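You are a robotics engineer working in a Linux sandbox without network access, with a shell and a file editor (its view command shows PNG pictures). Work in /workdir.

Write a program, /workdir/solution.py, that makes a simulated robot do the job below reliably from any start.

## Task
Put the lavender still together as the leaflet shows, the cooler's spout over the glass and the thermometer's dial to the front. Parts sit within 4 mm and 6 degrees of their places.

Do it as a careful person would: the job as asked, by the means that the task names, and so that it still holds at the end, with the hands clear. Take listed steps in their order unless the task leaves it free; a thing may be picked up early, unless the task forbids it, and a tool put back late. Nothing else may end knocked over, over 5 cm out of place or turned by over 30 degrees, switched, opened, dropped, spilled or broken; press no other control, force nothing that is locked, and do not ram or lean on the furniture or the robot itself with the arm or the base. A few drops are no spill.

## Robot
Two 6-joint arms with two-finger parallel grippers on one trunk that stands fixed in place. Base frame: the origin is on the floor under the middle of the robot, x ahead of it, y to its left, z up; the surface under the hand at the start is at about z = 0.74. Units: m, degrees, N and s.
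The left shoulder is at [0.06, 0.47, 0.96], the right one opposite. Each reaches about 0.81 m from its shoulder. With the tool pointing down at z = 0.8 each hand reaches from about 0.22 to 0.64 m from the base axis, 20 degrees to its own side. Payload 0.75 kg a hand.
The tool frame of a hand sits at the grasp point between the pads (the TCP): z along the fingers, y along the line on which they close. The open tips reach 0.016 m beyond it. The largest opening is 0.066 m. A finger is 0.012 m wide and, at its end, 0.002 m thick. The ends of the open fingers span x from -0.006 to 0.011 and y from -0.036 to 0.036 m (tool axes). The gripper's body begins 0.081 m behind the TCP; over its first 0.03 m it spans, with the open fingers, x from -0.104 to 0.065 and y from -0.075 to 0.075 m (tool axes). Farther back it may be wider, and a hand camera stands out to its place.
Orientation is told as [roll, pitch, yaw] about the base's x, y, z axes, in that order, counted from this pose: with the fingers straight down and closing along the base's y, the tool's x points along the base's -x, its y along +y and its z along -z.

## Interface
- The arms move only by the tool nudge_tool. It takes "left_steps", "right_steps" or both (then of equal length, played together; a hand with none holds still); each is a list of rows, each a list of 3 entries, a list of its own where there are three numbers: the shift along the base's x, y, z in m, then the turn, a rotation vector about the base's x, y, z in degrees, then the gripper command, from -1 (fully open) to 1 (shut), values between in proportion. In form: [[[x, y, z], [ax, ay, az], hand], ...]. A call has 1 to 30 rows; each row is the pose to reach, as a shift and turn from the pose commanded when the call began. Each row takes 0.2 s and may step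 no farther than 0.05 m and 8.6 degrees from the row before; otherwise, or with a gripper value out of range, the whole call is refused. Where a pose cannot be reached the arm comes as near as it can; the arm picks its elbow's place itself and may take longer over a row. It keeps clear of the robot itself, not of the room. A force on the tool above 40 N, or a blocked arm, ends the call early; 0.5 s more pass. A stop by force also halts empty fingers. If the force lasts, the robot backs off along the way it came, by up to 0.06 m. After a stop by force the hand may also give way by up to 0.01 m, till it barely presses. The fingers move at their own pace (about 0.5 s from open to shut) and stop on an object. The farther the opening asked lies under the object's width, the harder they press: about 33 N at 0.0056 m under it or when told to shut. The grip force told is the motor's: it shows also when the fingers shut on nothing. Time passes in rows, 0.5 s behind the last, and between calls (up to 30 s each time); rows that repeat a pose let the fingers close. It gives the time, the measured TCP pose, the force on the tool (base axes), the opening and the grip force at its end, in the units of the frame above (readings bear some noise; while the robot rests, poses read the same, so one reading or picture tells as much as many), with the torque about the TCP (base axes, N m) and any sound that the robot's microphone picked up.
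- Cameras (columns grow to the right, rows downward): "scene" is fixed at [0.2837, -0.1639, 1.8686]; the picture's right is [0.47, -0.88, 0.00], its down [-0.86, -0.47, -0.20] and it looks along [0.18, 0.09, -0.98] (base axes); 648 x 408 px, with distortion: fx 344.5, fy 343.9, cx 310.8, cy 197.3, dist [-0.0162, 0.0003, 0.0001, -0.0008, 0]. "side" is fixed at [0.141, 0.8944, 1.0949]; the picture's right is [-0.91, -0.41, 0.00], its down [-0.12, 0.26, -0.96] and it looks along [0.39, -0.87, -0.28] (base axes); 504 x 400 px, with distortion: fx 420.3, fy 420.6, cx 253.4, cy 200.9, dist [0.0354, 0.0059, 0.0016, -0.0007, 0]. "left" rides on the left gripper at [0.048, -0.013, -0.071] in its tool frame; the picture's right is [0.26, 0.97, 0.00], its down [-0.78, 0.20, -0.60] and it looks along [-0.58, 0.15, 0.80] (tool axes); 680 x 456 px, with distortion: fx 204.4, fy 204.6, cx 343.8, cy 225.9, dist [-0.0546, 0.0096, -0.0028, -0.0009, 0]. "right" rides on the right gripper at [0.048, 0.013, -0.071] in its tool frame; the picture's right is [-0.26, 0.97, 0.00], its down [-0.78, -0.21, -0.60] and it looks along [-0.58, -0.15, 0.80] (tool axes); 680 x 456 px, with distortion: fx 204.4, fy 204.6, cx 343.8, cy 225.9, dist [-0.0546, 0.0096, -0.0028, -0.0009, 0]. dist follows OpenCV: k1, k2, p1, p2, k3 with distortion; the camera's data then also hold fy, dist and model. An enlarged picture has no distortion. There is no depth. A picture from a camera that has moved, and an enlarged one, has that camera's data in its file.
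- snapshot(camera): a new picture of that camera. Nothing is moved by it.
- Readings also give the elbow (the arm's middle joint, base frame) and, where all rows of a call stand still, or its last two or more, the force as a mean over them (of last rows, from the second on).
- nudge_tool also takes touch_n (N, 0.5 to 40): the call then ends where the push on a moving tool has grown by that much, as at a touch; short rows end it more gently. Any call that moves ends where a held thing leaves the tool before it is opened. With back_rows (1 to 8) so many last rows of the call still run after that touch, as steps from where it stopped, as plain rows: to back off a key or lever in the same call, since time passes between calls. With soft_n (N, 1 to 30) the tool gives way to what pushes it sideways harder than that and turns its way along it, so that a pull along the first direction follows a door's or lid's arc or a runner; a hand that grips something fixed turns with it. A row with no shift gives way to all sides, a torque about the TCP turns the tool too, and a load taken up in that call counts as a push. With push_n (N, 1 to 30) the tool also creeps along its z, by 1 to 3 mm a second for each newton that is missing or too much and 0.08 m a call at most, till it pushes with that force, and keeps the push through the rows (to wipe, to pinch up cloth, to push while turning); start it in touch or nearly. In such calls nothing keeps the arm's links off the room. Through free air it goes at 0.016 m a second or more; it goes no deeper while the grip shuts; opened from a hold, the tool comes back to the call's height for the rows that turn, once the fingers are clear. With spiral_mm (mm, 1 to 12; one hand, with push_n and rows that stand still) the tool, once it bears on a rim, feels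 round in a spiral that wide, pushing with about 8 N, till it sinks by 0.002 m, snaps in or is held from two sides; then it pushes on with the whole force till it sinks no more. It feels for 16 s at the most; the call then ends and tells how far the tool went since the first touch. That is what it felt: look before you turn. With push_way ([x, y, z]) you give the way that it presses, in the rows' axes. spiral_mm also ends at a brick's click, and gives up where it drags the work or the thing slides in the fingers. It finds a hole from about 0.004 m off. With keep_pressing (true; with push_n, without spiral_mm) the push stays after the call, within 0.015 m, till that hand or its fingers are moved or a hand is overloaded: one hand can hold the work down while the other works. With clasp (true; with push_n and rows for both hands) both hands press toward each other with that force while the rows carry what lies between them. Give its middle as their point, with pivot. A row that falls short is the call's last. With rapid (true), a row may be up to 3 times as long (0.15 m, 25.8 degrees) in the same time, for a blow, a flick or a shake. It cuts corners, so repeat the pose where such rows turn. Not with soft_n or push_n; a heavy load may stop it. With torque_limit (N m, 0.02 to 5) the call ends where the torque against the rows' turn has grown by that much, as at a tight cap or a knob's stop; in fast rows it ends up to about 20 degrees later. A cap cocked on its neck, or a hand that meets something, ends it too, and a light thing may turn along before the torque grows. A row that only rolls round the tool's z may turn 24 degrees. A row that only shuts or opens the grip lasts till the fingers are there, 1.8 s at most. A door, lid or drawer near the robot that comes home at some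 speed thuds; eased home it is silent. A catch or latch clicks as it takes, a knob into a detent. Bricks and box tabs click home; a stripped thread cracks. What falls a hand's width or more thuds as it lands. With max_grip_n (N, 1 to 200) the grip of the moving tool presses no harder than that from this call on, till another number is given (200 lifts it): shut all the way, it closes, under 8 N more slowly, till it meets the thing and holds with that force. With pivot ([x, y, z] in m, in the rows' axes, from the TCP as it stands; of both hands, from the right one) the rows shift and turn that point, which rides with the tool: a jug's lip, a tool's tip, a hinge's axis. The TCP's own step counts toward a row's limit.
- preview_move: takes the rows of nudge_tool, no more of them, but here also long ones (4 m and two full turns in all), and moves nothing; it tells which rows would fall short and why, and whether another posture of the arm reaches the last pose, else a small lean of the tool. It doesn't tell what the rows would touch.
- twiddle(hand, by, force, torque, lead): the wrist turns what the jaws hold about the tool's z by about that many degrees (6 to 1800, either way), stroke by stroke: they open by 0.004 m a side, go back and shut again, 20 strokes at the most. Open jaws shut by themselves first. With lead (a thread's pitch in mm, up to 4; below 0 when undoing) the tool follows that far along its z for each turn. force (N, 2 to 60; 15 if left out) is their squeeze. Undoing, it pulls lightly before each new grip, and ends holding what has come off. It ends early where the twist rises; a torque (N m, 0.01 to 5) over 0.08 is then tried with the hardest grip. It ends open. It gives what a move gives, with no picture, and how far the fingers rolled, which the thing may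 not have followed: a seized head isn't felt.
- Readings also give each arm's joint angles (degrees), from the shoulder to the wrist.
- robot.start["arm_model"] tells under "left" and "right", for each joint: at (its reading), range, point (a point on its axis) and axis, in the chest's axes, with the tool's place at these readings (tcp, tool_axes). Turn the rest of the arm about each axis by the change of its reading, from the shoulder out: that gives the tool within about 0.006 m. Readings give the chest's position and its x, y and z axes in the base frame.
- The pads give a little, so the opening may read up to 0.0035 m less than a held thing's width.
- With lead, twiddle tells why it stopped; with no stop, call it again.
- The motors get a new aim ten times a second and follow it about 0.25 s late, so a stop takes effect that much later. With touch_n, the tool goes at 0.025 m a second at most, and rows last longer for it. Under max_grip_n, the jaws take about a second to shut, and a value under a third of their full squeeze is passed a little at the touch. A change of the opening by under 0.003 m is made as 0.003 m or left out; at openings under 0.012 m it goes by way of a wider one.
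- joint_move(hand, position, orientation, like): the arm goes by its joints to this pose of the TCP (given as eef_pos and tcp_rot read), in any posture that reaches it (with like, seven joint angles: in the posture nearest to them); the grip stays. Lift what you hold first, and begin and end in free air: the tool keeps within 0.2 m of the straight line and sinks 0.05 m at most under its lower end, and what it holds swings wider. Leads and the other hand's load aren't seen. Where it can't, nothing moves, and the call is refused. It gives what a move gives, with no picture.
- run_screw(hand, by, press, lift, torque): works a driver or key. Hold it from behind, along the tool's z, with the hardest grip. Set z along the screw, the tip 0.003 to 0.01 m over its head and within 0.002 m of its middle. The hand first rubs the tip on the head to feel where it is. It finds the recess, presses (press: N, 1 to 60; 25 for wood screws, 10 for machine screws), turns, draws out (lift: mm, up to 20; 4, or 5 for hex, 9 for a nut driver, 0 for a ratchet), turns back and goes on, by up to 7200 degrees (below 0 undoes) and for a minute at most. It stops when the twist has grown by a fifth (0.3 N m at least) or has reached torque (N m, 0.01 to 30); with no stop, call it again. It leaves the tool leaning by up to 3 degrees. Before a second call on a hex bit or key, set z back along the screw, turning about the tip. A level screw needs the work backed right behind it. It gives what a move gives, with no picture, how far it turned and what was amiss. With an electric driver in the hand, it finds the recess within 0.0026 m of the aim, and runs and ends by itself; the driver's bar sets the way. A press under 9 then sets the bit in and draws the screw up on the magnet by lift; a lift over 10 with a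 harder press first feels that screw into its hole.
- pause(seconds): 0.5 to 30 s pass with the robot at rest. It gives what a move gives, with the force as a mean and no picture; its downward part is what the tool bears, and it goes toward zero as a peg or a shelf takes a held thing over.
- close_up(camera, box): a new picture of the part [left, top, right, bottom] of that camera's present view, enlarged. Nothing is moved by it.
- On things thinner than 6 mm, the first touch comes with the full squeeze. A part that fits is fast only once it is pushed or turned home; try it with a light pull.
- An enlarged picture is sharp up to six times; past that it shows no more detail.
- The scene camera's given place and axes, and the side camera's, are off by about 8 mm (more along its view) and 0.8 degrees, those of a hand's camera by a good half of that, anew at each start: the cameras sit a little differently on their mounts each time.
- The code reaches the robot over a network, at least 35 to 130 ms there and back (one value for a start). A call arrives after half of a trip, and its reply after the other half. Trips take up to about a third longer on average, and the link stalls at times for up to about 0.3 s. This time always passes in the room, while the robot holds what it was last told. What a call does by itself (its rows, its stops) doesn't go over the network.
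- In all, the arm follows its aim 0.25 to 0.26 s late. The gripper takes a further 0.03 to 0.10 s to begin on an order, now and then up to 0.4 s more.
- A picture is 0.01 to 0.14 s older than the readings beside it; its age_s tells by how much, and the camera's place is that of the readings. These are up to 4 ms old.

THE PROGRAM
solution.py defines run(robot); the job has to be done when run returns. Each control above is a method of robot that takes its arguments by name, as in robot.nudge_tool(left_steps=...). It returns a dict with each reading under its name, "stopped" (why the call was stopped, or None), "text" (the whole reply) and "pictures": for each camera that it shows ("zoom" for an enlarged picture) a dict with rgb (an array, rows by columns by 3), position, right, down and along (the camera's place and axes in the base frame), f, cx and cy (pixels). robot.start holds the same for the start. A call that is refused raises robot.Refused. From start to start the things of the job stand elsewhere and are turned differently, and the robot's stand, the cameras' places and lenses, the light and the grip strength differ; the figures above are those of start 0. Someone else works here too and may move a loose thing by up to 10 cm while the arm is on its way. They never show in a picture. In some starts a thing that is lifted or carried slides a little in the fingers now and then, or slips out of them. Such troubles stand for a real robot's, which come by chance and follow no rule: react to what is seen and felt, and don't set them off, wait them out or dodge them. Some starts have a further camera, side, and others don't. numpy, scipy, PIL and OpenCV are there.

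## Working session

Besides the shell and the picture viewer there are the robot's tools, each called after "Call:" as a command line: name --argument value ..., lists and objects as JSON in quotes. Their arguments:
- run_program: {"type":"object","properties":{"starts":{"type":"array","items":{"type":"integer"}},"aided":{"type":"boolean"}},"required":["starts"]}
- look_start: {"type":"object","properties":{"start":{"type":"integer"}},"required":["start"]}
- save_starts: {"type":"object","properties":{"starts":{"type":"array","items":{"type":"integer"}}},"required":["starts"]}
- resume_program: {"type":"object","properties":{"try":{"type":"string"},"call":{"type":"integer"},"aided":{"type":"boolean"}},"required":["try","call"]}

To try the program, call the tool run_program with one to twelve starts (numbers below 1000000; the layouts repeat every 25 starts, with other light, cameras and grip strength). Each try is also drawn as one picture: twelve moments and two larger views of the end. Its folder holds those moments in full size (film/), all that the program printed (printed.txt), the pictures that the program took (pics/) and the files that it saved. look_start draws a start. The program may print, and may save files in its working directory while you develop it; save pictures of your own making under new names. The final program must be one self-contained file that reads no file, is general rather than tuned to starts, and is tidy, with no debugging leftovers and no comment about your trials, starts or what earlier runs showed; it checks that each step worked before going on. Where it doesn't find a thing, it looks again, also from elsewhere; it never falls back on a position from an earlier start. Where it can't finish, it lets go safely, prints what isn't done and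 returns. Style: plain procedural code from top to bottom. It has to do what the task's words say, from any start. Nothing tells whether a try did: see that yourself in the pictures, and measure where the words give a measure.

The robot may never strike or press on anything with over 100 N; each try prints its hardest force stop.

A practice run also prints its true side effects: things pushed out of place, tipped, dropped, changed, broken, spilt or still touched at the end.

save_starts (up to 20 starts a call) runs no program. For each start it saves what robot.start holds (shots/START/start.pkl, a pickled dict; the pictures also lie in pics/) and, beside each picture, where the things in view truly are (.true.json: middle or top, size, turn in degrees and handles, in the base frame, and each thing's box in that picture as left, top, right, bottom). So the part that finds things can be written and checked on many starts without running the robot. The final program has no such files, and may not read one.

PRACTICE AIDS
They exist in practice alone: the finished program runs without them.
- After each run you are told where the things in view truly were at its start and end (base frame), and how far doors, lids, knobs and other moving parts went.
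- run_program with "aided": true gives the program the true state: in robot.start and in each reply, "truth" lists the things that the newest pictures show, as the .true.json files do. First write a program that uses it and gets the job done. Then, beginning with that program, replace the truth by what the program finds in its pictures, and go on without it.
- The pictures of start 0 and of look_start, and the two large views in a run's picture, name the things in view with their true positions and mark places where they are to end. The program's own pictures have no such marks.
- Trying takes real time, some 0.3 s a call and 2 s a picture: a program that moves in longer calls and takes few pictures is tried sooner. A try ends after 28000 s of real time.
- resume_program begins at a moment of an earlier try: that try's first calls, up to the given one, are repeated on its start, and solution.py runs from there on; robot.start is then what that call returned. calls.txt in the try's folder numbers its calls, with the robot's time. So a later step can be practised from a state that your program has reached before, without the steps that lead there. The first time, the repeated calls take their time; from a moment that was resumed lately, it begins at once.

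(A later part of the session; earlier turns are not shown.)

```bash
cd /workdir && wc -l src/*.py && head -58 runs/014_start0/printed.txt | cut -c1-190
```

```text
   70 src/00_head.py
   79 src/10_shapes.py
  166 src/20_mesh.py
  152 src/30_match.py
   78 src/40_arm.py
  302 src/50_belief.py
  167 src/60_plan.py
  122 src/70_move.py
  225 src/80_job.py
   19 src/90_run.py
 1380 total
[2 1s] survey
   find board True board at [501.   -4.6   0. ] tilt 0.0 yaw -0
   find rest True rest at [ 672.  -290.1   -0. ] tilt 0.0 yaw -9
   find pot True pot at [417.3 231.2  -0. ] tilt 0.0 yaw 93 | est-true [-3.7  1.2 -0. ] foot 0 tilt 0 yaw 93.0
   find bucket True bucket at [ 488.9 -251.     0. ] tilt 0.0 yaw -3 | est-true [-6.6  2.6  0.5] foot 0 tilt 0 yaw -3.0
   find dome True dome at [615.3 238.3  -0. ] tilt 0.0 yaw -0 | est-true [-3.7  1.3 -0.2] foot 0 tilt 0 yaw -21.0
   find stove True stove at [405.5 442.6  -0. ] tilt 0.0 yaw -10 | est-true [ 3.5  1.6 -0.1] foot 0 tilt 0 yaw -10.0
   find pedestal True pedestal at [ 450.1 -352.4   -0. ] tilt 0.0 yaw -0 | est-true [-3.9  2.7  0.5] foot 0 tilt 0 yaw 0.0
   find coil True coil at [ 372.3 -300.9   -0. ] tilt 0.0 yaw 6 | est-true [-2.7  3.1  0.5] foot 0 tilt 0 yaw 2.0
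   find column True column at [550.2 336.3   0. ] tilt 0.0 yaw -0 | est-true [2.2 0.3 0. ] foot 0 tilt 0 yaw -2.0
   find burner True burner at [655.4 378.9  -0. ] tilt 0.0 yaw -0 | est-true [ 2.4 -1.1 -0.5] foot 0 tilt 0 yaw -14.0
   find sieve True sieve at [ 434.4 -478.4   -0. ] tilt 0.0 yaw 0 | est-true [-4.6  2.6 -0.2] foot 0 tilt 0 yaw -32.0
   find glass True glass at [ 567.8 -421.1    0. ] tilt 0.0 yaw -0 | est-true [-5.2  0.9 -0. ] foot 0 tilt 0 yaw -2.0
[15 28s] get_to_know right
[24 42s] get_to_know left
[33 57s] take burner
   plan left 2.7 az-20 t19 r0 -> az-39 t20 r0
   look22 left bur71:86 dom53:85 | tool [-0.1  0.   0.5]
       burner at [653.4 382.4  -0. ] tilt 0.0 yaw -0 | est-true [ 0.4  2.4 -0.5] foot 0 tilt 0 yaw -14.0
   glide miss [ 0.9 -0.5  0.9] F [-0.3, -0.7, -0.7]
   settle 0: 1.0,0.9 -> 1.0,0.9  trim [0.0, 0.0, 0.0, 0.0, 0.0, 0.0]
   look23 left bur79:81 dom46:84 | tool [ 0.2 -0.  -0.2]
       burner at [653.5 382.3  -0. ] tilt 0.0 yaw -0 | est-true [ 0.5  2.3 -0.5] foot 0 tilt 0 yaw -14.0
   glide miss [1.4 0.2 1.1] F [5.7, -1.0, 0.5]
   settle 3: 1.4,1.1 -> 0.8,1.0  trim [-0.03, 0.02, -0.26, -0.02, 0.23, -0.01]
   look24 left bur90:77 dom29:82 | tool [ 0.  -0.3 -0.1]
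       burner at [653.5 382.3  -0. ] tilt 0.0 yaw 0 | est-true [ 0.5  2.3 -0.5] foot 0 tilt 0 yaw -14.0
   settle 0: 0.8,0.9 -> 0.8,0.9  trim [-0.03, 0.02, -0.26, -0.02, 0.23, -0.01]
   opening 0.0 -> 48.1 force 32.6
   glide miss [-0.1 -0.3 -3.8] F [5.3, -0.9, -3.4]
   look25 left dom47:84 bur90:69 | tool [ 0.1 -0.1  0.2] inhand [0.8 0.2 0. ] [ 0.3 -0.1 -0.1]
       burner at [652.6 382.2  31.1] tilt 0.7 yaw 0 | est-true [-0.2  2.3 -0.4] foot 31 tilt 1 yaw -13.0
[46 71s] put burner
   look26 left boa770:82 dom63:86 bur83:64 | tool [ 0.5 -0.5 -0.1] inhand [ 0.1 -0.1 -0.3] [-0.   0.4 -0. ]
       burner at [530.1  86.1  50.1] tilt 0.9 yaw -20 | est-true [ 0.4  2.  -0.4] foot 49 tilt 1 yaw -33.0
   glide miss [ 0.7 -0.2 -0.2] F [7.1, -5.0, -1.6]
   settle 0: 0.8,-0.2 -> 0.8,-0.2  trim [-0.03, 0.02, -0.26, -0.02, 0.23, -0.01]
   look27 left boa730:82 dom65:86 bur84:62 | tool [-0.4 -0.1  0. ] inhand [ 0.  -0.  -0.1] [-0.  0.  0.]
       burner at [531.   86.1  40.5] tilt 0.1 yaw -20 | est-true [0.1 1.1 0. ] foot 40 tilt 0 yaw -33.0
   glide miss [-1.2  1.  -0.4] F [-6.2, 6.3, 0.0]
   settle 2: 1.7,-0.3 -> 0.6,0.6  trim [-0.03, 0.04, -0.14, -0.1, 0.05, 0.03]
   look28 left boa626:76 dom58:83 bur83:59 | tool [ 0.2 -0.1 -0.2] inhand [ 0.1 -0.  -0.1] [ 0.1 -0.2 -0. ]
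       burner at [531.3  86.5  25.1] tilt 0.3 yaw -20 | est-true [ 0.2  1.6 -0.4] foot 25 tilt 0 yaw -33.0
   settle 0: 0.6,0.5 -> 0.6,0.5  trim [-0.03, 0.04, -0.14, -0.1, 0.05, 0.03]
   glide miss [ 0.5 -0.3  2.2] F [0.6, -0.1, -0.6]
   settle 2: 0.6,1.7 -> 0.8,1.7  trim [-0.03, 0.1, -0.06, -0.07, -0.01, 0.14]
   look29 left boa621:76 dom55:82 bur80:54 | tool [ 0.   0.2 -0.1] inhand [ 0.   0.  -0.1] [-0.1 -0.2  0. ]
       burner at [531.2  85.9  16.3] tilt 0.4 yaw -20 | est-true [ 0.1  1.9 -0.2] foot 16 tilt 0 yaw -33.0
   opening 66.0 -> 66.0 force 0.1
   glide miss [-0.8  0.5 -6.2] F [10.6, -8.6, -3.3]
   look30 left boa705:79 res17:63 bur64:69 buc1:15 dom79:83 pip7:26 dia24:71 | tool [-0.2 -0.2  0.1]
       burner at [530.9  85.9  16.8] tilt 0.2 yaw -20 | est-true [-0.1  1.8  0.3] foot 16 tilt 0 yaw -33.0
[61 90s] take glass
   plan right 0.6 az29 t15 r0 -> az40 t15 r0
   look31 right res98:86 gla134:82 buc108:79 pip132:82 dia28:46 | tool [ 0.7  0.  -0.9]
       glass at [ 574.8 -420.9    0.1] tilt 0.0 yaw 0 | est-true [1.8 1.1 0. ] foot 0 tilt 0 yaw -2.0
   glide miss [-1.5 -0.7 -0.6] F [-5.0, -0.3, -0.8]
   settle 1: 1.7,-0.6 -> 0.7,0.6  trim [0.01, 0.01, -0.04, 0.05, -0.07, -0.13]
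```

```bash
cd /workdir && cat build.sh && wc -l src/*.py dev/*.py && cat src/00_head.py src/10_shapes.py
```

```text
#!/bin/bash
# build.sh [final] : concatenates src into solution.py (with dev hooks unless final)
cd /workdir
if [ "$1" = final ]; then cat src/*.py > solution.py; else cat src/*.py dev/hooks.py $@ > solution.py; fi
python3 -m py_compile solution.py && wc -l solution.py
    70 src/00_head.py
    79 src/10_shapes.py
   166 src/20_mesh.py
   152 src/30_match.py
    78 src/40_arm.py
   302 src/50_belief.py
   167 src/60_plan.py
   122 src/70_move.py
   225 src/80_job.py
    19 src/90_run.py
    56 dev/ba.py
    47 dev/base.py
    62 dev/collect.py
    16 dev/collect2.py
    51 dev/colours_collect.py
    21 dev/colours_fit.py
    52 dev/fingers.py
    74 dev/hooks.py
    33 dev/ident.py
    41 dev/ident2.py
    13 dev/ident_an.py
    27 dev/kin0.py
    33 dev/kin1.py
    23 dev/kinerr.py
    25 dev/kinfit.py
    20 dev/kinfit2.py
    50 dev/localize.py
    17 dev/over.py
    15 dev/sagfit.py
    31 dev/servo_test.py
    39 dev/shapefit.py
    76 dev/shapes_v0.py
    73 dev/shapes_v1.py
    73 dev/shapes_v2_ba.py
    79 dev/shapes_v3.py
    26 dev/t_dial.py
    23 dev/t_find.py
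    23 dev/t_fit.py
    15 dev/t_plan.py
     9 dev/view0.py
  2523 total
import cv2
import numpy as np
from scipy.spatial import cKDTree
from scipy.spatial.transform import Rotation

MM = 0.001
DEG = np.pi / 180
TABLE = 0.74


# ---------------------------------------------------------------- geometry

def turn(vector):
    return Rotation.from_rotvec(vector).as_matrix()


def turn_of(matrix):
    return Rotation.from_matrix(matrix).as_rotvec()


def about(axis, angle):
    """Rotation matrices about the axis "x", "y" or "z"."""
    k = "xyz".index(axis)
    i, j = (k + 1) % 3, (k + 2) % 3
    axes = np.zeros(np.shape(angle) + (3, 3))
    axes[..., k, k] = 1
    axes[..., i, i] = axes[..., j, j] = np.cos(angle)
    axes[..., j, i], axes[..., i, j] = np.sin(angle), -np.sin(angle)
    return axes


def frame(position=(0, 0, 0), axes=np.eye(3)):
    pose = np.zeros(np.broadcast_shapes(np.shape(position)[:-1], np.shape(axes)[:-2]) + (4, 4))
    pose[..., :3, :3], pose[..., :3, 3], pose[..., 3, 3] = axes, position, 1
    return pose


def inverse(pose):
    axes = np.swapaxes(pose[..., :3, :3], -1, -2)
    return frame(-(axes @ pose[..., :3, 3:])[..., 0], axes)


def apply(pose, points):
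    origin = pose[..., None, :3, 3] if pose.ndim > 2 else pose[:3, 3]
    return np.asarray(points) @ np.swapaxes(pose[..., :3, :3], -1, -2) + origin


def unit(vectors):
    return vectors / np.maximum(np.linalg.norm(vectors, axis=-1, keepdims=True), 1e-12)


def wrap(angle, period=2 * np.pi):
    return (angle + period / 2) % period - period / 2


def yaw_of(pose):
    return np.arctan2(pose[..., 1, 0] - pose[..., 0, 1], pose[..., 0, 0] + pose[..., 1, 1])


def moved(pose, change):
    """The pose after a shift and turn in its own axes."""
    return pose @ frame(change[:3], turn(change[3:]))


def twist_about(pose):
    """Takes a shift and turn in a frame's own axes to a shift and turn about the base origin."""
    twist = np.zeros((6, 6))
    twist[:3, :3] = twist[3:, 3:] = pose[:3, :3]
    twist[:3, 3:] = np.cross(pose[:3, 3], pose[:3, :3].T).T
    return twist

# ---------------------------------------------------------------- the parts (mm, each standing on z = 0)

PAINTS = ["copper", "brass", "wood", "oak", "black", "steel", "lavender", "glass", "blue", "white", "marble", "other"]


def hoop(inner, outer, low, high):
    return [(inner, low), (outer, low), (outer, high), (inner, high), (inner, low)]


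def bead(radius, z, thick):
    return [(radius + thick * np.cos(a), z + thick * np.sin(a)) for a in np.arange(9) * np.pi / 4]


def slab(paint, x0, x1, y0, y1, height, bevel):
    rings = [[(x0 + d, y0 + d, z), (x1 - d, y0 + d, z), (x1 - d, y1 - d, z), (x0 + d, y1 - d, z)]
             for d, z in ((bevel, 0), (0, bevel), (0, height - bevel), (bevel, height))]
    return "skin", paint, rings + [[np.mean(rings[-1], 0)] * 4]


SHAPES = {
    "board": [slab("wood", -82, 82, -154.5, 154.5, 15.6, 1.2)]
    + [("round", "brass", [(r - 4.3, 19.6), (r, 21.7), (r - 2.3, 21.8), (r - 4.3, 19.6)], (x, y, 0))
       for r, x, y in [(52, 18, 85), (30, 18, 85), (33, 18, -85), (27, -44, -85)]],
    "rest": [slab("wood", -25.6, 25.6, -194.5, 59.5, 11.7, 0.8),
             ("round", "wood", [(0, 12), (16, 12), (16, 100), (0, 100)]),
             ("round", "wood", [(0, 12), (16, 12), (16, 26), (0, 26)], (0, -170, 0)),
             ("round", "wood", [(0, 12), (11, 12), (11, 40), (0, 40)], (0, 46, 0))],
    "burner": [("round", "brass", [(0, 0), (23, 0), (24.7, 1.7), (24.8, 22), (24, 24), (8.9, 30), (8.9, 36), (0, 36)]),
               ("round", "white", [(0, 36), (3.9, 36), (3.9, 41), (2.9, 42), (0, 42)])],
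    "glass": [("round", "glass", [(0, 0), (21.8, 0), (22, 49.5), (0, 49.5)]), ("round", "blue", bead(21.2, 50.7, 1.2))],
    "stove": [("round", "black", hoop(43.4, 47, 0, 9.8)), ("round", "black", hoop(43.4, 47, 40, 57.8))]
    + [("box", "black", [(43.7, -4.8, 9), (46.5, 4.8, 40.2)], angle) for angle in range(30, 360, 60)],
    "pedestal": [("round", "oak", [(0, 0), (26.5, 0), (28, 1.6), (28, 15.8), (21, 24), (21, 41.8), (28, 50), (28, 72.8),
                                   (26, 75), (0, 75)])],
    "pot": [("round", "copper", [(0, 0), (37.5, 0), (41, 2.6), (41, 5.2), (47.4, 7.3), (52.7, 16), (56, 29), (53, 46.3),
                                 (49.6, 52.5), (41.9, 62.8), (27.8, 70), (28, 86.8), (27.9, 87.7), (27.2, 88),
                                 (26.6, 87.4), (25.7, 68), (0, 68)])]
    + [("tube", "brass", [(-14, s * 52, 46), (-12.2, s * 66, 54), (-7.4, s * 69, 55.8), (7.4, s * 69, 55.8),
                          (12.2, s * 66, 54), (14, s * 52, 46)], 2.4) for s in (-1, 1)],
    "bucket": [("round", "copper", [(0, 0), (36, 0), (36.3, 3.5), (39.8, 5.5), (43.8, 82), (44.9, 83.7), (43.4, 85),
                                    (42.6, 83.2), (38, 10), (0, 10)]),
               ("round", "brass", bead(41.3, 30, 0.9)),
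               ("tube", "brass", [(-39.8, 0, 17.8), (-57.7, 0, 16.3), (-61.6, 0, 13), (-62, 0, 4)], 3.4)],
    "column": [("round", "copper", [(20, 0), (22.6, 0), (23.8, 2.1), (24.4, 6.8), (27.8, 7.6), (27.8, 47), (28.8, 49),
                                    (27.4, 50), (26.7, 49.6), (25.7, 10), (20, 10), (20, 0)]),
               ("round", "brass", bead(28, 20.2, 0.8))],
    "coil": [("round", "copper", hoop(20, 27.4, 0, 5)),
             ("tube", "copper", [(24 * np.cos(a), 24 * np.sin(a), 10.5 + 1.65 * a) for a in np.arange(78) * np.pi / 8]
              + [(7.5, -19, 67), (0, 0, 80)], 3.3),
             ("round", "brass", [(0, 79), (4, 79), (11, 87.6), (11.1, 105), (9.5, 105), (8.2, 103), (8, 92), (0, 92)])],
    "sieve": [("round", "steel", [(0, 0), (23.5, 0), (23.5, 28), (0, 28)]),
              ("round", "lavender", [(0, 28), (22, 28), (20, 30), (0, 31)]),
              ("round", "brass", [(0, 30), (3, 30), (3, 47.5), (5.9, 47.6), (5.9, 60.5), (4.9, 61.6), (0, 61.8)])],
    "dome": [("round", "copper", [(0, 0), (22.6, 0), (23.8, 2.1), (24.4, 6.6), (27.8, 7.6), (28.6, 12.6), (38, 22),
                                  (41.8, 34), (37.3, 48.2), (25.3, 58.8), (10.8, 69), (11, 85.7), (9.6, 85.7), (9, 72),
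                                  (0, 72)]),
             ("round", "brass", bead(11, 85.1, 0.8))],
    "pipe": [("round", "copper", [(0, 103), (8.9, 103), (8.9, 133.8), (0, 133.8)]),
             ("round", "brass", [(0, 100.3), (10.8, 100.3), (10.8, 103), (0, 103)]),
             ("round", "brass", [(0, 26.5), (10.8, 26.5), (10.8, 29.2), (0, 29.2)], (0, -170, 0)),
             ("tube", "copper", [(0, 0, 118.4), (0, -66, 137.2), (0, -78, 137.3), (0, -88.5, 134.2), (0, -151.7, 107.3),
                                 (0, -163, 96.4), (0, -169.7, 80.8), (0, -170, 29)], 5.9)],
    "dial": [("disc", "brass", [(0, -6), (15.1, -6), (15.9, -5.1), (15.9, 5.1), (15.1, 6), (0, 6)], (0, 0, 60.8)),
             ("disc", "white", [(0, -6.4), (14, -6.4), (14, -6), (0, -6)], (0, 0, 60.8)),
             ("round", "brass", [(0, 40.3), (5.9, 40.3), (5.9, 45.8), (0, 45.8)])],
}

# A finger's cross sections from the hand to the tip: z, x from, x to, y from, y to (tool axes, hand shut).
FINGER = [(-75, -16.4, 20.8, 6.8, 25.1), (-58.7, -16.2, 20.9, 6.9, 25.2), (-54.4, -23.5, 27.6, 6.5, 24.9),
          (-48.3, -22.8, 29.2, 5.8, 24.3), (-44.4, -21.6, 27.7, 5.6, 24.9), (-38.9, -19.3, 21.2, 4.9, 24.3),
          (15.9, 0.4, 10.0, -0.4, 1.2)]


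def finger_shape(side):
    rings = [[(x0, y0, z), (x1, y0, z), (x1, y1, z), (x0, y1, z)] for z, x0, x1, y0, y1 in FINGER]
    rings = np.array(rings + [[np.mean(rings[-1], 0)] * 4])
    return [("skin", "black", rings if side > 0 else rings[:, ::-1] * (1, -1, 1))]
```

```bash
cd /workdir && cat src/20_mesh.py src/30_match.py src/40_arm.py
```

```text
def rings_of(piece):
    """The cross sections (in mm) whose skin is this piece of a shape."""
    kind, points = piece[0], np.array(piece[2], float)
    if kind == "box":
        (x0, y0, z0), (x1, y1, z1) = points
        corners = np.array([(x0, y0), (x1, y0), (x1, y1), (x0, y1)])
        middle = np.tile(corners.mean(0), (4, 1))
        rings = np.array([np.c_[xy, np.full(4, z)] for xy, z in
                          ((middle, z0), (corners, z0), (corners, z1), (middle, z1))])
        return rings @ about("z", piece[3] * DEG).T if len(piece) > 3 else rings
    if kind == "skin":
        return points
    if kind == "tube":
        steps = unit(np.diff(points, axis=0))
        ways = unit(np.r_[steps[:1], steps[1:] + steps[:-1], steps[-1:]])
        angles = np.arange(12)[:, None] * np.pi / 6
        side, rings = np.array([0.6, 0.64, 0.48]), []
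        for point, way in zip(points, ways):
            side = unit(side - way * (side @ way))
            rings.append(point + piece[3] * (np.cos(angles) * side + np.sin(angles) * np.cross(way, side)))
        return np.array([np.tile(points[0], (12, 1))] + rings + [np.tile(points[-1], (12, 1))])
    count = 32 if points[:, 0].max() > 13 else 20
    angles = np.arange(count) * 2 * np.pi / count
    rings = np.stack([points[:, :1] * np.cos(angles), points[:, :1] * np.sin(angles),
                      np.repeat(points[:, 1:], count, 1)], -1)
    if kind == "disc":
        rings = rings @ about("y", np.pi / 2).T
    return rings + (piece[3] if len(piece) > 3 else 0)


def build_mesh(pieces):
    points, faces, paints, edges = [], [], [], []
    point_count = face_count = 0
    for piece in pieces:
        rings = rings_of(piece) * MM
        k, n = rings.shape[:2]
        v = point_count + np.arange(k * n).reshape(k, n)
        w = np.roll(v, -1, 1)
        f = face_count + np.arange((k - 1) * n).reshape(k - 1, n)
        points.append(rings.reshape(-1, 3))
        faces.append(np.stack([v[:-1], w[:-1], w[1:], v[1:]], -1).reshape(-1, 4))
        paints.append(np.full(f.size, PAINTS.index(piece[1])))
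        edges.append(np.stack([v[:-1], v[1:], np.roll(f, 1, 1), f], -1).reshape(-1, 4))
        edges.append(np.stack([v[1:-1], w[1:-1], f[:-1], f[1:]], -1).reshape(-1, 4))
        if np.allclose(rings[0], rings[-1]):
            edges.append(np.stack([v[0], w[0], f[-1], f[0]], -1))
        point_count += v.size
        face_count += f.size
    points, faces = np.concatenate(points), np.concatenate(faces)
    quads = points[faces]
    normals = np.cross(quads[:, 2] - quads[:, 0], quads[:, 3] - quads[:, 1])
    centres, edges = quads.mean(1), np.concatenate(edges)
    convex = ((centres[edges[:, 3]] - points[edges[:, :2]].mean(1)) * normals[edges[:, 2]]).sum(1) < 0
    return {"points": points, "faces": faces, "paints": np.concatenate(paints), "edges": edges[convex],
            "normals": unit(normals), "centres": centres, "areas": np.linalg.norm(normals, axis=1) / 2}


def surface_points(mesh, spacing=0.004):
    """Points spread evenly over a mesh."""
    random = np.random.default_rng(0)
    count = int(8 * mesh["areas"].sum() / spacing ** 2)
    quads = mesh["points"][mesh["faces"][random.choice(len(mesh["areas"]), count, p=mesh["areas"] / mesh["areas"].sum())]]
    u, v = random.random((2, count, 1))
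    points = (quads[:, 0] * (1 - u) + quads[:, 1] * u) * (1 - v) + (quads[:, 3] * (1 - u) + quads[:, 2] * u) * v
    points = np.r_[mesh["points"], points]
    return points[np.unique(np.floor(points / spacing), axis=0, return_index=True)[1]]


# ---------------------------------------------------------------- pictures

def camera_pose(picture):
    axes = np.array([picture["right"], picture["down"], picture["along"]], float).T
    return frame(picture["position"], turn(turn_of(axes)))


def project(picture, points):
    """Pixels of points given in the camera's axes."""
    depth = np.maximum(points[..., 2], 0.004)
    x, y = points[..., 0] / depth, points[..., 1] / depth
    if picture.get("dist") is not None:
        k1, k2, p1, p2, k3 = picture["dist"]
        r2 = np.minimum(x * x + y * y, 9)
        scale = 1 + r2 * (k1 + r2 * (k2 + r2 * k3))
        x, y = (x * scale + 2 * p1 * x * y + p2 * (r2 + 2 * x * x),
                y * scale + 2 * p2 * x * y + p1 * (r2 + 2 * y * y))
    return np.stack([x * picture["f"] + picture["cx"], y * picture.get("fy", picture["f"]) + picture["cy"]], -1)


def inside(picture, pixels, margin=0):
    height, width = picture["rgb"].shape[:2]
    return ((pixels > margin) & (pixels < np.array([width, height]) - 1 - margin)).all(-1)


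def cast(bodies, rays):
    """Depth, paint and body of the first face that each ray (z = 1) meets; bodies are in camera axes."""
    depth, paint, owner = np.full(len(rays), np.inf), np.full(len(rays), -1), np.full(len(rays), -1)
    for number, (mesh, points, normals, front) in enumerate(bodies):
        quads = points[mesh["faces"][front]]
        ahead = quads[..., 2] > 0.002
        flat = quads[..., :2] / np.maximum(quads[..., 2:], 1e-6)
        low, high = flat.min(1), flat.max(1)
        low[~ahead.any(1)] = np.inf
        near = np.flatnonzero(((rays[:, :2] >= low.min(0, initial=np.inf))
                               & (rays[:, :2] <= high.max(0, initial=-np.inf))).all(1))
        x, y = rays[near, :1], rays[near, 1:2]
        ray, face = np.nonzero((x >= low[:, 0]) & (x <= high[:, 0]) & (y >= low[:, 1]) & (y <= high[:, 1]))
        ray = near[ray]
        sides = np.cross(quads, np.roll(quads, -1, 1))
        hit = (np.einsum("ijk,ik->ij", sides[face], rays[ray]) <= 1e-14).all(1)
        ray, face = ray[hit], face[hit]
        normal = normals[front][face]
        reach = (normal * quads[face, 0]).sum(1) / np.minimum((normal * rays[ray]).sum(1), -1e-9)
        order = np.argsort(-reach)
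        order = order[(reach[order] < depth[ray[order]]) & (reach[order] > 0.002)]
        depth[ray[order]], owner[ray[order]] = reach[order], number
        paint[ray[order]] = mesh["paints"][front][face[order]]
    return depth, paint, owner


def seen_from(camera, mesh, pose):
    local = inverse(camera) @ pose
    normals = mesh["normals"] @ local[:3, :3].T
    front = (normals * apply(local, mesh["centres"])).sum(1) < -1e-9
    return mesh, apply(local, mesh["points"]), normals, front


def outline(picture, camera, scene, wanted, spacing, margin=4):
    """Points along the visible outlines of the wanted things; scene maps names to (mesh, pose)."""
    names = list(scene)
    bodies = [seen_from(camera, *scene[name]) for name in names]
    found = []
    for name in wanted:
        mesh, points, _, front = bodies[names.index(name)]
        edges = mesh["edges"][front[mesh["edges"][:, 2]] != front[mesh["edges"][:, 3]]]
        a, b = points[edges[:, 0]], points[edges[:, 1]]
        length = np.linalg.norm(project(picture, a) - project(picture, b), axis=1)
        length = np.cumsum(np.minimum(length, 2500) * (np.maximum(a[:, 2], b[:, 2]) > 0.01))
        if not len(length):
            continue
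        marks = np.arange(spacing / 2, length[-1], spacing)
        index = np.searchsorted(length, marks)
        part = ((length[index] - marks) / np.diff(length, prepend=0)[index])[:, None]
        edges, a, b = edges[index], a[index], b[index]
        point = a + part * (b - a)
        face = np.where(front[edges[:, 2]], edges[:, 2], edges[:, 3])
        outward = unit(np.cross(b - a, point))
        outward *= np.sign((outward * (point - points[mesh["faces"][face]].mean(1))).sum(1))[:, None]
        keep = (point[:, 2] > 0.012) & inside(picture, project(picture, point), margin)
        found.append([array[keep] for array in (point, unit(b - a), outward, mesh["paints"][face],
                                                np.full(len(point), names.index(name)))])
    if not found:
        return None
    point, along, outward, paint, body = (np.concatenate(column) for column in zip(*found))
    pixel = project(picture, point)
    tangent = unit(project(picture, point + 1e-5 * along) - pixel)
    normal = np.c_[tangent[:, 1], -tangent[:, 0]]
    scale = ((project(picture, point + 1e-5 * outward) - pixel) * normal).sum(1) / 1e-5
    normal, scale = normal * np.sign(scale)[:, None], np.maximum(np.abs(scale), 1.0)
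    beside = point + outward * (0.5 / scale)[:, None]
    depth, behind, _ = cast(bodies, beside / beside[:, 2:])
    keep = depth > point[:, 2] - 0.001 - 2 / scale
    lines = {"point": apply(camera, point), "push": (outward * scale[:, None]) @ camera[:3, :3].T, "pixel": pixel,
             "normal": normal, "scale": scale, "paint": paint, "behind": behind, "name": np.array(names)[body]}
    return {key: value[keep] for key, value in lines.items()} if keep.any() else None


# ---------------------------------------------------------------- matching outlines to a picture

# Clusters of each paint's colours: share, then mean and spread of log(R/G), log(G/B) and log(G).
COLOURS = {
    "copper": [(0.32, 0.53, 0.75, 4.54, 0.06, 0.17, 0.26), (0.3, 0.6, 1.08, 4.27, 0.07, 0.21, 0.24),
               (0.13, 0.89, 1.21, 3.8, 0.16, 0.25, 0.3), (0.17, 0.38, 0.35, 4.93, 0.1, 0.14, 0.3),
               (0.08, 1.17, 0.75, 3.19, 0.2, 0.25, 0.3)],
    "brass": [(0.38, 0.23, 1.13, 4.74, 0.05, 0.25, 0.28), (0.34, 0.26, 1.54, 4.51, 0.05, 0.21, 0.25),
              (0.24, 0.17, 0.6, 5.1, 0.06, 0.2, 0.28), (0.04, 0.48, 1.28, 3.81, 0.11, 0.27, 0.35)],
    "wood": [(0.52, 0.41, 0.69, 4.27, 0.04, 0.14, 0.25), (0.38, 0.44, 0.96, 4.0, 0.04, 0.16, 0.28),
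             (0.1, 0.33, 0.37, 4.49, 0.06, 0.12, 0.26)],
    "oak": [(0.58, 0.25, 0.5, 4.9, 0.04, 0.1, 0.25), (0.42, 0.3, 0.82, 4.47, 0.04, 0.19, 0.27)],
    "black": [(0.69, 0.08, 0.15, 3.04, 0.13, 0.18, 0.38), (0.31, 0.02, 0.01, 3.7, 0.08, 0.09, 0.5)],
    "steel": [(1, 0, 0, 4.9, 0.035, 0.04, 0.3)],
    "lavender": [(0.58, 0.18, -0.52, 4.23, 0.06, 0.15, 0.3), (0.42, 0.28, -0.76, 3.74, 0.08, 0.12, 0.3)],
    "glass": [(0.75, -0.15, -0.04, 4.82, 0.07, 0.05, 0.3), (0.25, -0.32, -0.1, 4.81, 0.08, 0.05, 0.3)],
    "blue": [(1, -0.4, -0.4, 4.6, 0.2, 0.2, 0.4)],
    "white": [(1, 0.01, 0.01, 5.3, 0.04, 0.04, 0.25)],
    "marble": [(1, 0, 0, 5.2, 0.035, 0.04, 0.32)],
    "other": [(0.8, 0, 0.1, 4.6, 0.5, 0.5, 0.8), (0.2, -0.86, 0.29, 4.54, 0.32, 0.09, 0.3)],
}


def colour_features(rgb):
    logs = np.log(rgb + 10.0)
    return np.stack([logs[..., 0] - logs[..., 1], logs[..., 1] - logs[..., 2], logs[..., 1]], -1)


def colour_table(cast_of_light):
    """How likely each of 64^3 colours is for each paint; the last row is for an unknown background."""
    levels = np.arange(2, 256, 4, dtype=np.float32)
    rgb = np.stack(np.meshgrid(levels, levels, levels, indexing="ij"), -1).reshape(-1, 3)
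    clipped = np.clip((rgb.min(1, keepdims=True) - 225) / 25, 0, 1)
    features = colour_features(rgb) - np.r_[cast_of_light, 0] * (1 - clipped)
    table = np.full((len(PAINTS) + 1, len(rgb)), 1e-4, np.float32)
    for row, paint in zip(table, PAINTS):
        for share, *numbers in COLOURS[paint]:
            mean, spread = np.reshape(numbers, (2, 3))
            row += share / spread.prod() * (1 + (((features - mean) / spread) ** 2).sum(1) / 12) ** -7.5
    table[-1] = sum(share * table[PAINTS.index(paint)] for paint, share in
                    (("marble", 0.5), ("other", 0.4), ("black", 0.1)))
    return table


def colour_cast(picture):
    """The tint of the grey and white surfaces in a picture."""
    rgb = cv2.blur(picture["rgb"], (5, 5))[::3, ::3].reshape(-1, 3)
    features = colour_features(rgb[(rgb.max(1) < 245) & (rgb.min(1) > 90)])[:, :2]
    tint = np.zeros(2)
    for width in (0.25, 0.15, 0.08, 0.05):
        near = features[np.linalg.norm(features - tint, axis=1) < width]
        tint = np.median(near, 0) if len(near) > 50 else tint
    return tint


def colour_index(rgb):
    rgb = np.clip(rgb, 0, 255).astype(np.int32) >> 2
    return rgb[..., 0] << 12 | rgb[..., 1] << 6 | rgb[..., 2]


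def prepare(picture, table):
    smooth = cv2.GaussianBlur(picture["rgb"].astype(np.float32), (0, 0), 0.7)
    return dict(picture, smooth=smooth, table=table, maps={})


def paint_map(picture, paint, blur):
    """For each pixel, the chance that it shows this paint rather than another or the background."""
    if (paint, blur) not in picture["maps"]:
        colours = picture["table"][:, colour_index(picture["smooth"])]
        rivals = colours[-1] + 0.25 * (colours[:PAINTS.index("white")].sum(0) - colours[paint]).clip(0)
        picture["maps"][paint, blur] = cv2.GaussianBlur(colours[paint] / (colours[paint] + rivals), (0, 0), blur)
    return picture["maps"][paint, blur]


def contrast(picture, lines, places, blur):
    """How much more of its paint an outline has inside than outside at each trial (places: points x trials x 2)."""
    places, scores = places.astype(np.float32), 0
    for paint in np.unique(lines["paint"]):
        rows = lines["paint"] == paint
        step = ((1 + blur) * lines["normal"][rows, None]).astype(np.float32)
        within, beyond = (cv2.remap(paint_map(picture, paint, blur), places[rows] + side * step, None,
                                    cv2.INTER_LINEAR, borderMode=cv2.BORDER_REPLICATE) for side in (-1, 1))
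        scores += (within - beyond).sum(0)
    return scores / len(places)


def telling_points(lines, count):
    """An even sample of the outline points that have another paint behind them."""
    pick = np.flatnonzero(lines["paint"] != lines["behind"])
    return pick[np.unique(np.linspace(0, len(pick) - 1, count).astype(int))] if len(pick) else pick


def edge_choices(picture, lines, reach):
    """The three likeliest edges across each outline point: their offsets in pixels and their weights."""
    steps = np.arange(-reach - 3, reach + 4, dtype=float)
    tangent = lines["normal"][:, None, ::-1] * (1, -1)
    places = lines["pixel"][:, None] + steps[:, None] * lines["normal"][:, None]
    colours = sum(cv2.remap(picture["smooth"], (places + shift * tangent).astype(np.float32), None,
                            cv2.INTER_LINEAR, borderMode=cv2.BORDER_REPLICATE) for shift in (-1.5, 0, 1.5)) / 3
    change = colours[:, 2:] - colours[:, :-2]
    grey = change.mean(-1, keepdims=True)
    strength = np.sqrt(grey[..., 0] ** 2 + 2.5 * ((change - grey) ** 2).sum(-1))
    index = colour_index(colours)
    table = picture["table"]
    own = table[lines["paint"][:, None], index]
    other = table[lines["behind"][:, None], index]
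    stray = 0.1 * table[PAINTS.index("black")][index] * (lines["behind"] >= 0)[:, None]
    total = own + other + stray + 0.01
    own, other = 0.03 + own / total, 0.03 + (other + stray) / total
    fit = np.maximum(own[:, 1:-5], own[:, :-6]) * np.maximum(other[:, 5:-1], other[:, 6:])
    before, middle, after = strength[:, 1:-3], strength[:, 2:-2], strength[:, 3:-1]
    peak = (middle >= before) & (middle > after) & inside(picture, places[:, 3:-3], 2)
    weight = peak * fit * middle ** 2 / (middle ** 2 + 18.0 ** 2)
    offset = steps[3:-3] + 0.5 * (before - after) / np.minimum(before + after - 2 * middle, -1e-6)
    best = np.argsort(-weight * np.exp(-0.5 * (steps[3:-3] / reach) ** 2), axis=1)[:, :3]
    return np.take_along_axis(offset, best, 1).clip(-reach, reach), np.take_along_axis(weight, best, 1)


def assign(offsets, weights, expected, width):
    """For each point, the edge offset that it most likely belongs to, and how far that is to be trusted."""
    chance = weights * np.exp(-0.5 * ((offsets - expected[:, None]) / width[:, None]) ** 2)
    total = chance.sum(1)
    return (chance * offsets).sum(1) / np.maximum(total, 1e-30), total / (total + 0.12)


def wrenches(lines):
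    """How many pixels each point moves outward per unit of a shift and of a turn about the base origin."""
    return np.c_[lines["push"], np.cross(lines["point"], lines["push"])]


def rough_match(picture, lines, twists):
    """Searches for the change (in standard deviations; twists: points x 6 x n) that best fits the colours."""
    pick, count = telling_points(lines, 250), twists.shape[2]
    if len(pick) < 8:
        return np.zeros(count)
    camera, random = lines["camera"], np.random.default_rng(0)
    lines = {key: lines[key][pick] for key in ("point", "normal", "paint", "pixel")}
    shifts = twists[pick, :3] + np.cross(twists[pick, 3:], lines["point"][:, :, None], axis=1)
    local = apply(inverse(camera), lines["point"])[:, None] + 1e-3 * shifts.transpose(0, 2, 1) @ camera[:3, :3]
    flow = (project(picture, local) - lines["pixel"][:, None]) / 1e-3
    size = np.sqrt((flow ** 2).sum((1, 2)).mean())
    elite, root = np.zeros((1, count)), np.eye(count) * 1.3
    for stage, tries in enumerate((2500, 800, 600, 500, 400)):
        blur = float(np.clip(np.round(size * 0.25 / 1.7 ** stage), 1, 6))
        trials = elite[random.integers(len(elite), size=tries)] + random.standard_normal((tries, count)) @ root
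        trials[:len(elite)] = elite
        scores = contrast(picture, lines, lines["pixel"][:, None] + trials @ flow, blur)
        elite = trials[np.argsort(0.0025 * (trials ** 2).sum(1) - scores)[:25]]
        values, axes = np.linalg.eigh(np.cov(elite.T).reshape(count, count) * 0.5 + root.T @ root * 0.03)
        root = (axes * np.sqrt(values)).T
    return elite[0]


# ---------------------------------------------------------------- the arms

HANDS = ("left", "right")
SHOULDER = {"left": np.array([0.06, 0.47, 0.96]), "right": np.array([0.06, -0.47, 0.96])}
UPPER_ARM, FOREARM, WRIST = np.array([0.06, 0, 0.3]), 0.3, 0.1997
POINTING_DOWN = np.diag([-1.0, 1.0, -1.0])
LOWEST = np.array([-100, -60, 24, -170, 12, -170]) * DEG
HIGHEST = np.array([100, 70, 160, 170, 120, 170]) * DEG
SAG = np.array([0, 2.0, 1.3, 2.3, 1.3, 0]) * DEG
SAG_PER_NEWTON = np.array([0, 0.3, 0.3, 2.0, 1.5, 2.0]) * DEG
STICKING = np.array([0.14, 0.09, 0.42, 0.14, 0.2, 0.11]) * DEG
STICKING_WITH_LEVER = np.array([0, 1.25, 0, 0, 0, 0]) * DEG


def aimed(azimuth, tilt):
    """Axes of a tool that closes level and is raised by tilt from straight down toward azimuth."""
    return about("z", azimuth) @ about("y", -tilt) @ POINTING_DOWN


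def linkage(hand, joints):
    """The tool's pose, and each joint's axis and a point on it."""
    q1, q2, q3, q4, q5, q6 = np.moveaxis(joints, -1, 0)
    swing = about("z", q1)
    forearm = swing @ about("y", q2 + q3)
    rolled = forearm @ about("z", q4)
    tool = rolled @ about("y", q5) @ about("z", q6)
    elbow = SHOULDER[hand] + swing @ about("y", q2) @ UPPER_ARM
    wrist = elbow + FOREARM * forearm[..., 2]
    shoulder = np.broadcast_to(SHOULDER[hand], elbow.shape)
    axes = np.stack([swing[..., 2], swing[..., 1], swing[..., 1], forearm[..., 2], rolled[..., 1], tool[..., 2]], -2)
    points = np.stack([shoulder, shoulder, elbow, wrist, wrist, wrist], -2)
    return frame(wrist + WRIST * tool[..., 2], tool), axes, points


def joints_for(hand, pose):
    wrist = pose[..., :3, 3] - WRIST * pose[..., :3, 2] - SHOULDER[hand]
    span, upper = np.linalg.norm(wrist, axis=-1), np.linalg.norm(UPPER_ARM)
    q1 = np.arctan2(wrist[..., 1], wrist[..., 0])
    lean = np.arccos(wrist[..., 2] / span)
    q2 = lean - np.arccos(np.clip((upper ** 2 + span ** 2 - FOREARM ** 2) / (2 * upper * span), -1, 1))
    q2 = q2 - np.arctan2(UPPER_ARM[0], UPPER_ARM[2])
    pitch = lean + np.arccos(np.clip((FOREARM ** 2 + span ** 2 - upper ** 2) / (2 * FOREARM * span), -1, 1))
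    rest = about("y", -pitch) @ about("z", -q1) @ pose[..., :3, :3]
    return np.stack([q1, q2, pitch - q2, np.arctan2(rest[..., 1, 2], rest[..., 0, 2]),
                     np.arccos(np.clip(rest[..., 2, 2], -1, 1)), np.arctan2(rest[..., 2, 1], -rest[..., 2, 0])], -1)


def give_of(hand, joints, load):
    """How far each joint sags below its command, and how far friction lets it stay from there."""
    tool, axes, points = linkage(hand, joints)
    lever = (np.cross(tool[..., None, :3, 3] - points, (0, 0, -1)) * axes).sum(-1)
    return (SAG + load * SAG_PER_NEWTON) * lever, STICKING + STICKING_WITH_LEVER * np.abs(lever)


# Balls (x, y, z, radius in mm, tool axes) that fill the right gripper's body and one of its shut fingers.
BODY_BALLS = np.array([(x, y, -92, 16) for x in (-7, 7) for y in range(-62, 63, 31)]
                      + [(x, y, z, 24) for x in (-90, -55, -20, -2) for y in (-6, 6) for z in (-127,)]
                      + [(52, 13, -85, 17), (30, 8, -92, 11), (0, 0, -160, 35), (0, 0, -200, 38)], float)
FINGER_BALLS = np.array([(x, y, z, r) for xs, y, z, r in [
    ((2.5, 7.5), 1.5, 13, 3), ((0, 8), 3, 5, 3.5), ((-3, 9), 5, -5, 5), ((-5, 11), 8, -17, 6.5),
    ((-8, 11), 12, -30, 8.5), ((-12, 17), 15, -46, 11), ((-6, 10), 16, -65, 12)] for x in xs], float)


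def hand_balls(hand, width):
    """Balls in tool axes that fill a gripper, the fingers' first."""
    finger = FINGER_BALLS * MM + (0, width / 2, 0, 0)
    return np.r_[finger, finger * (1, -1, 1, 1), BODY_BALLS * MM * (1, 1 if hand == "right" else -1, 1, 1)]


def arm_balls(hand, joints):
    """Balls in the base frame that fill the upper arm and the forearm."""
    shoulder, elbow, wrist = (linkage(hand, joints)[2][..., k, None, :] for k in (0, 2, 3))
    parts = np.linspace(0, 1, 7)[:, None]
    centres = np.concatenate([shoulder + parts * (elbow - shoulder), elbow + parts * (wrist - elbow)], -2)
    radii = np.r_[np.full(7, 0.065), np.linspace(0.05, 0.035, 7)]
    return np.concatenate([centres, np.broadcast_to(radii[:, None], centres.shape[:-1] + (1,))], -1)
```

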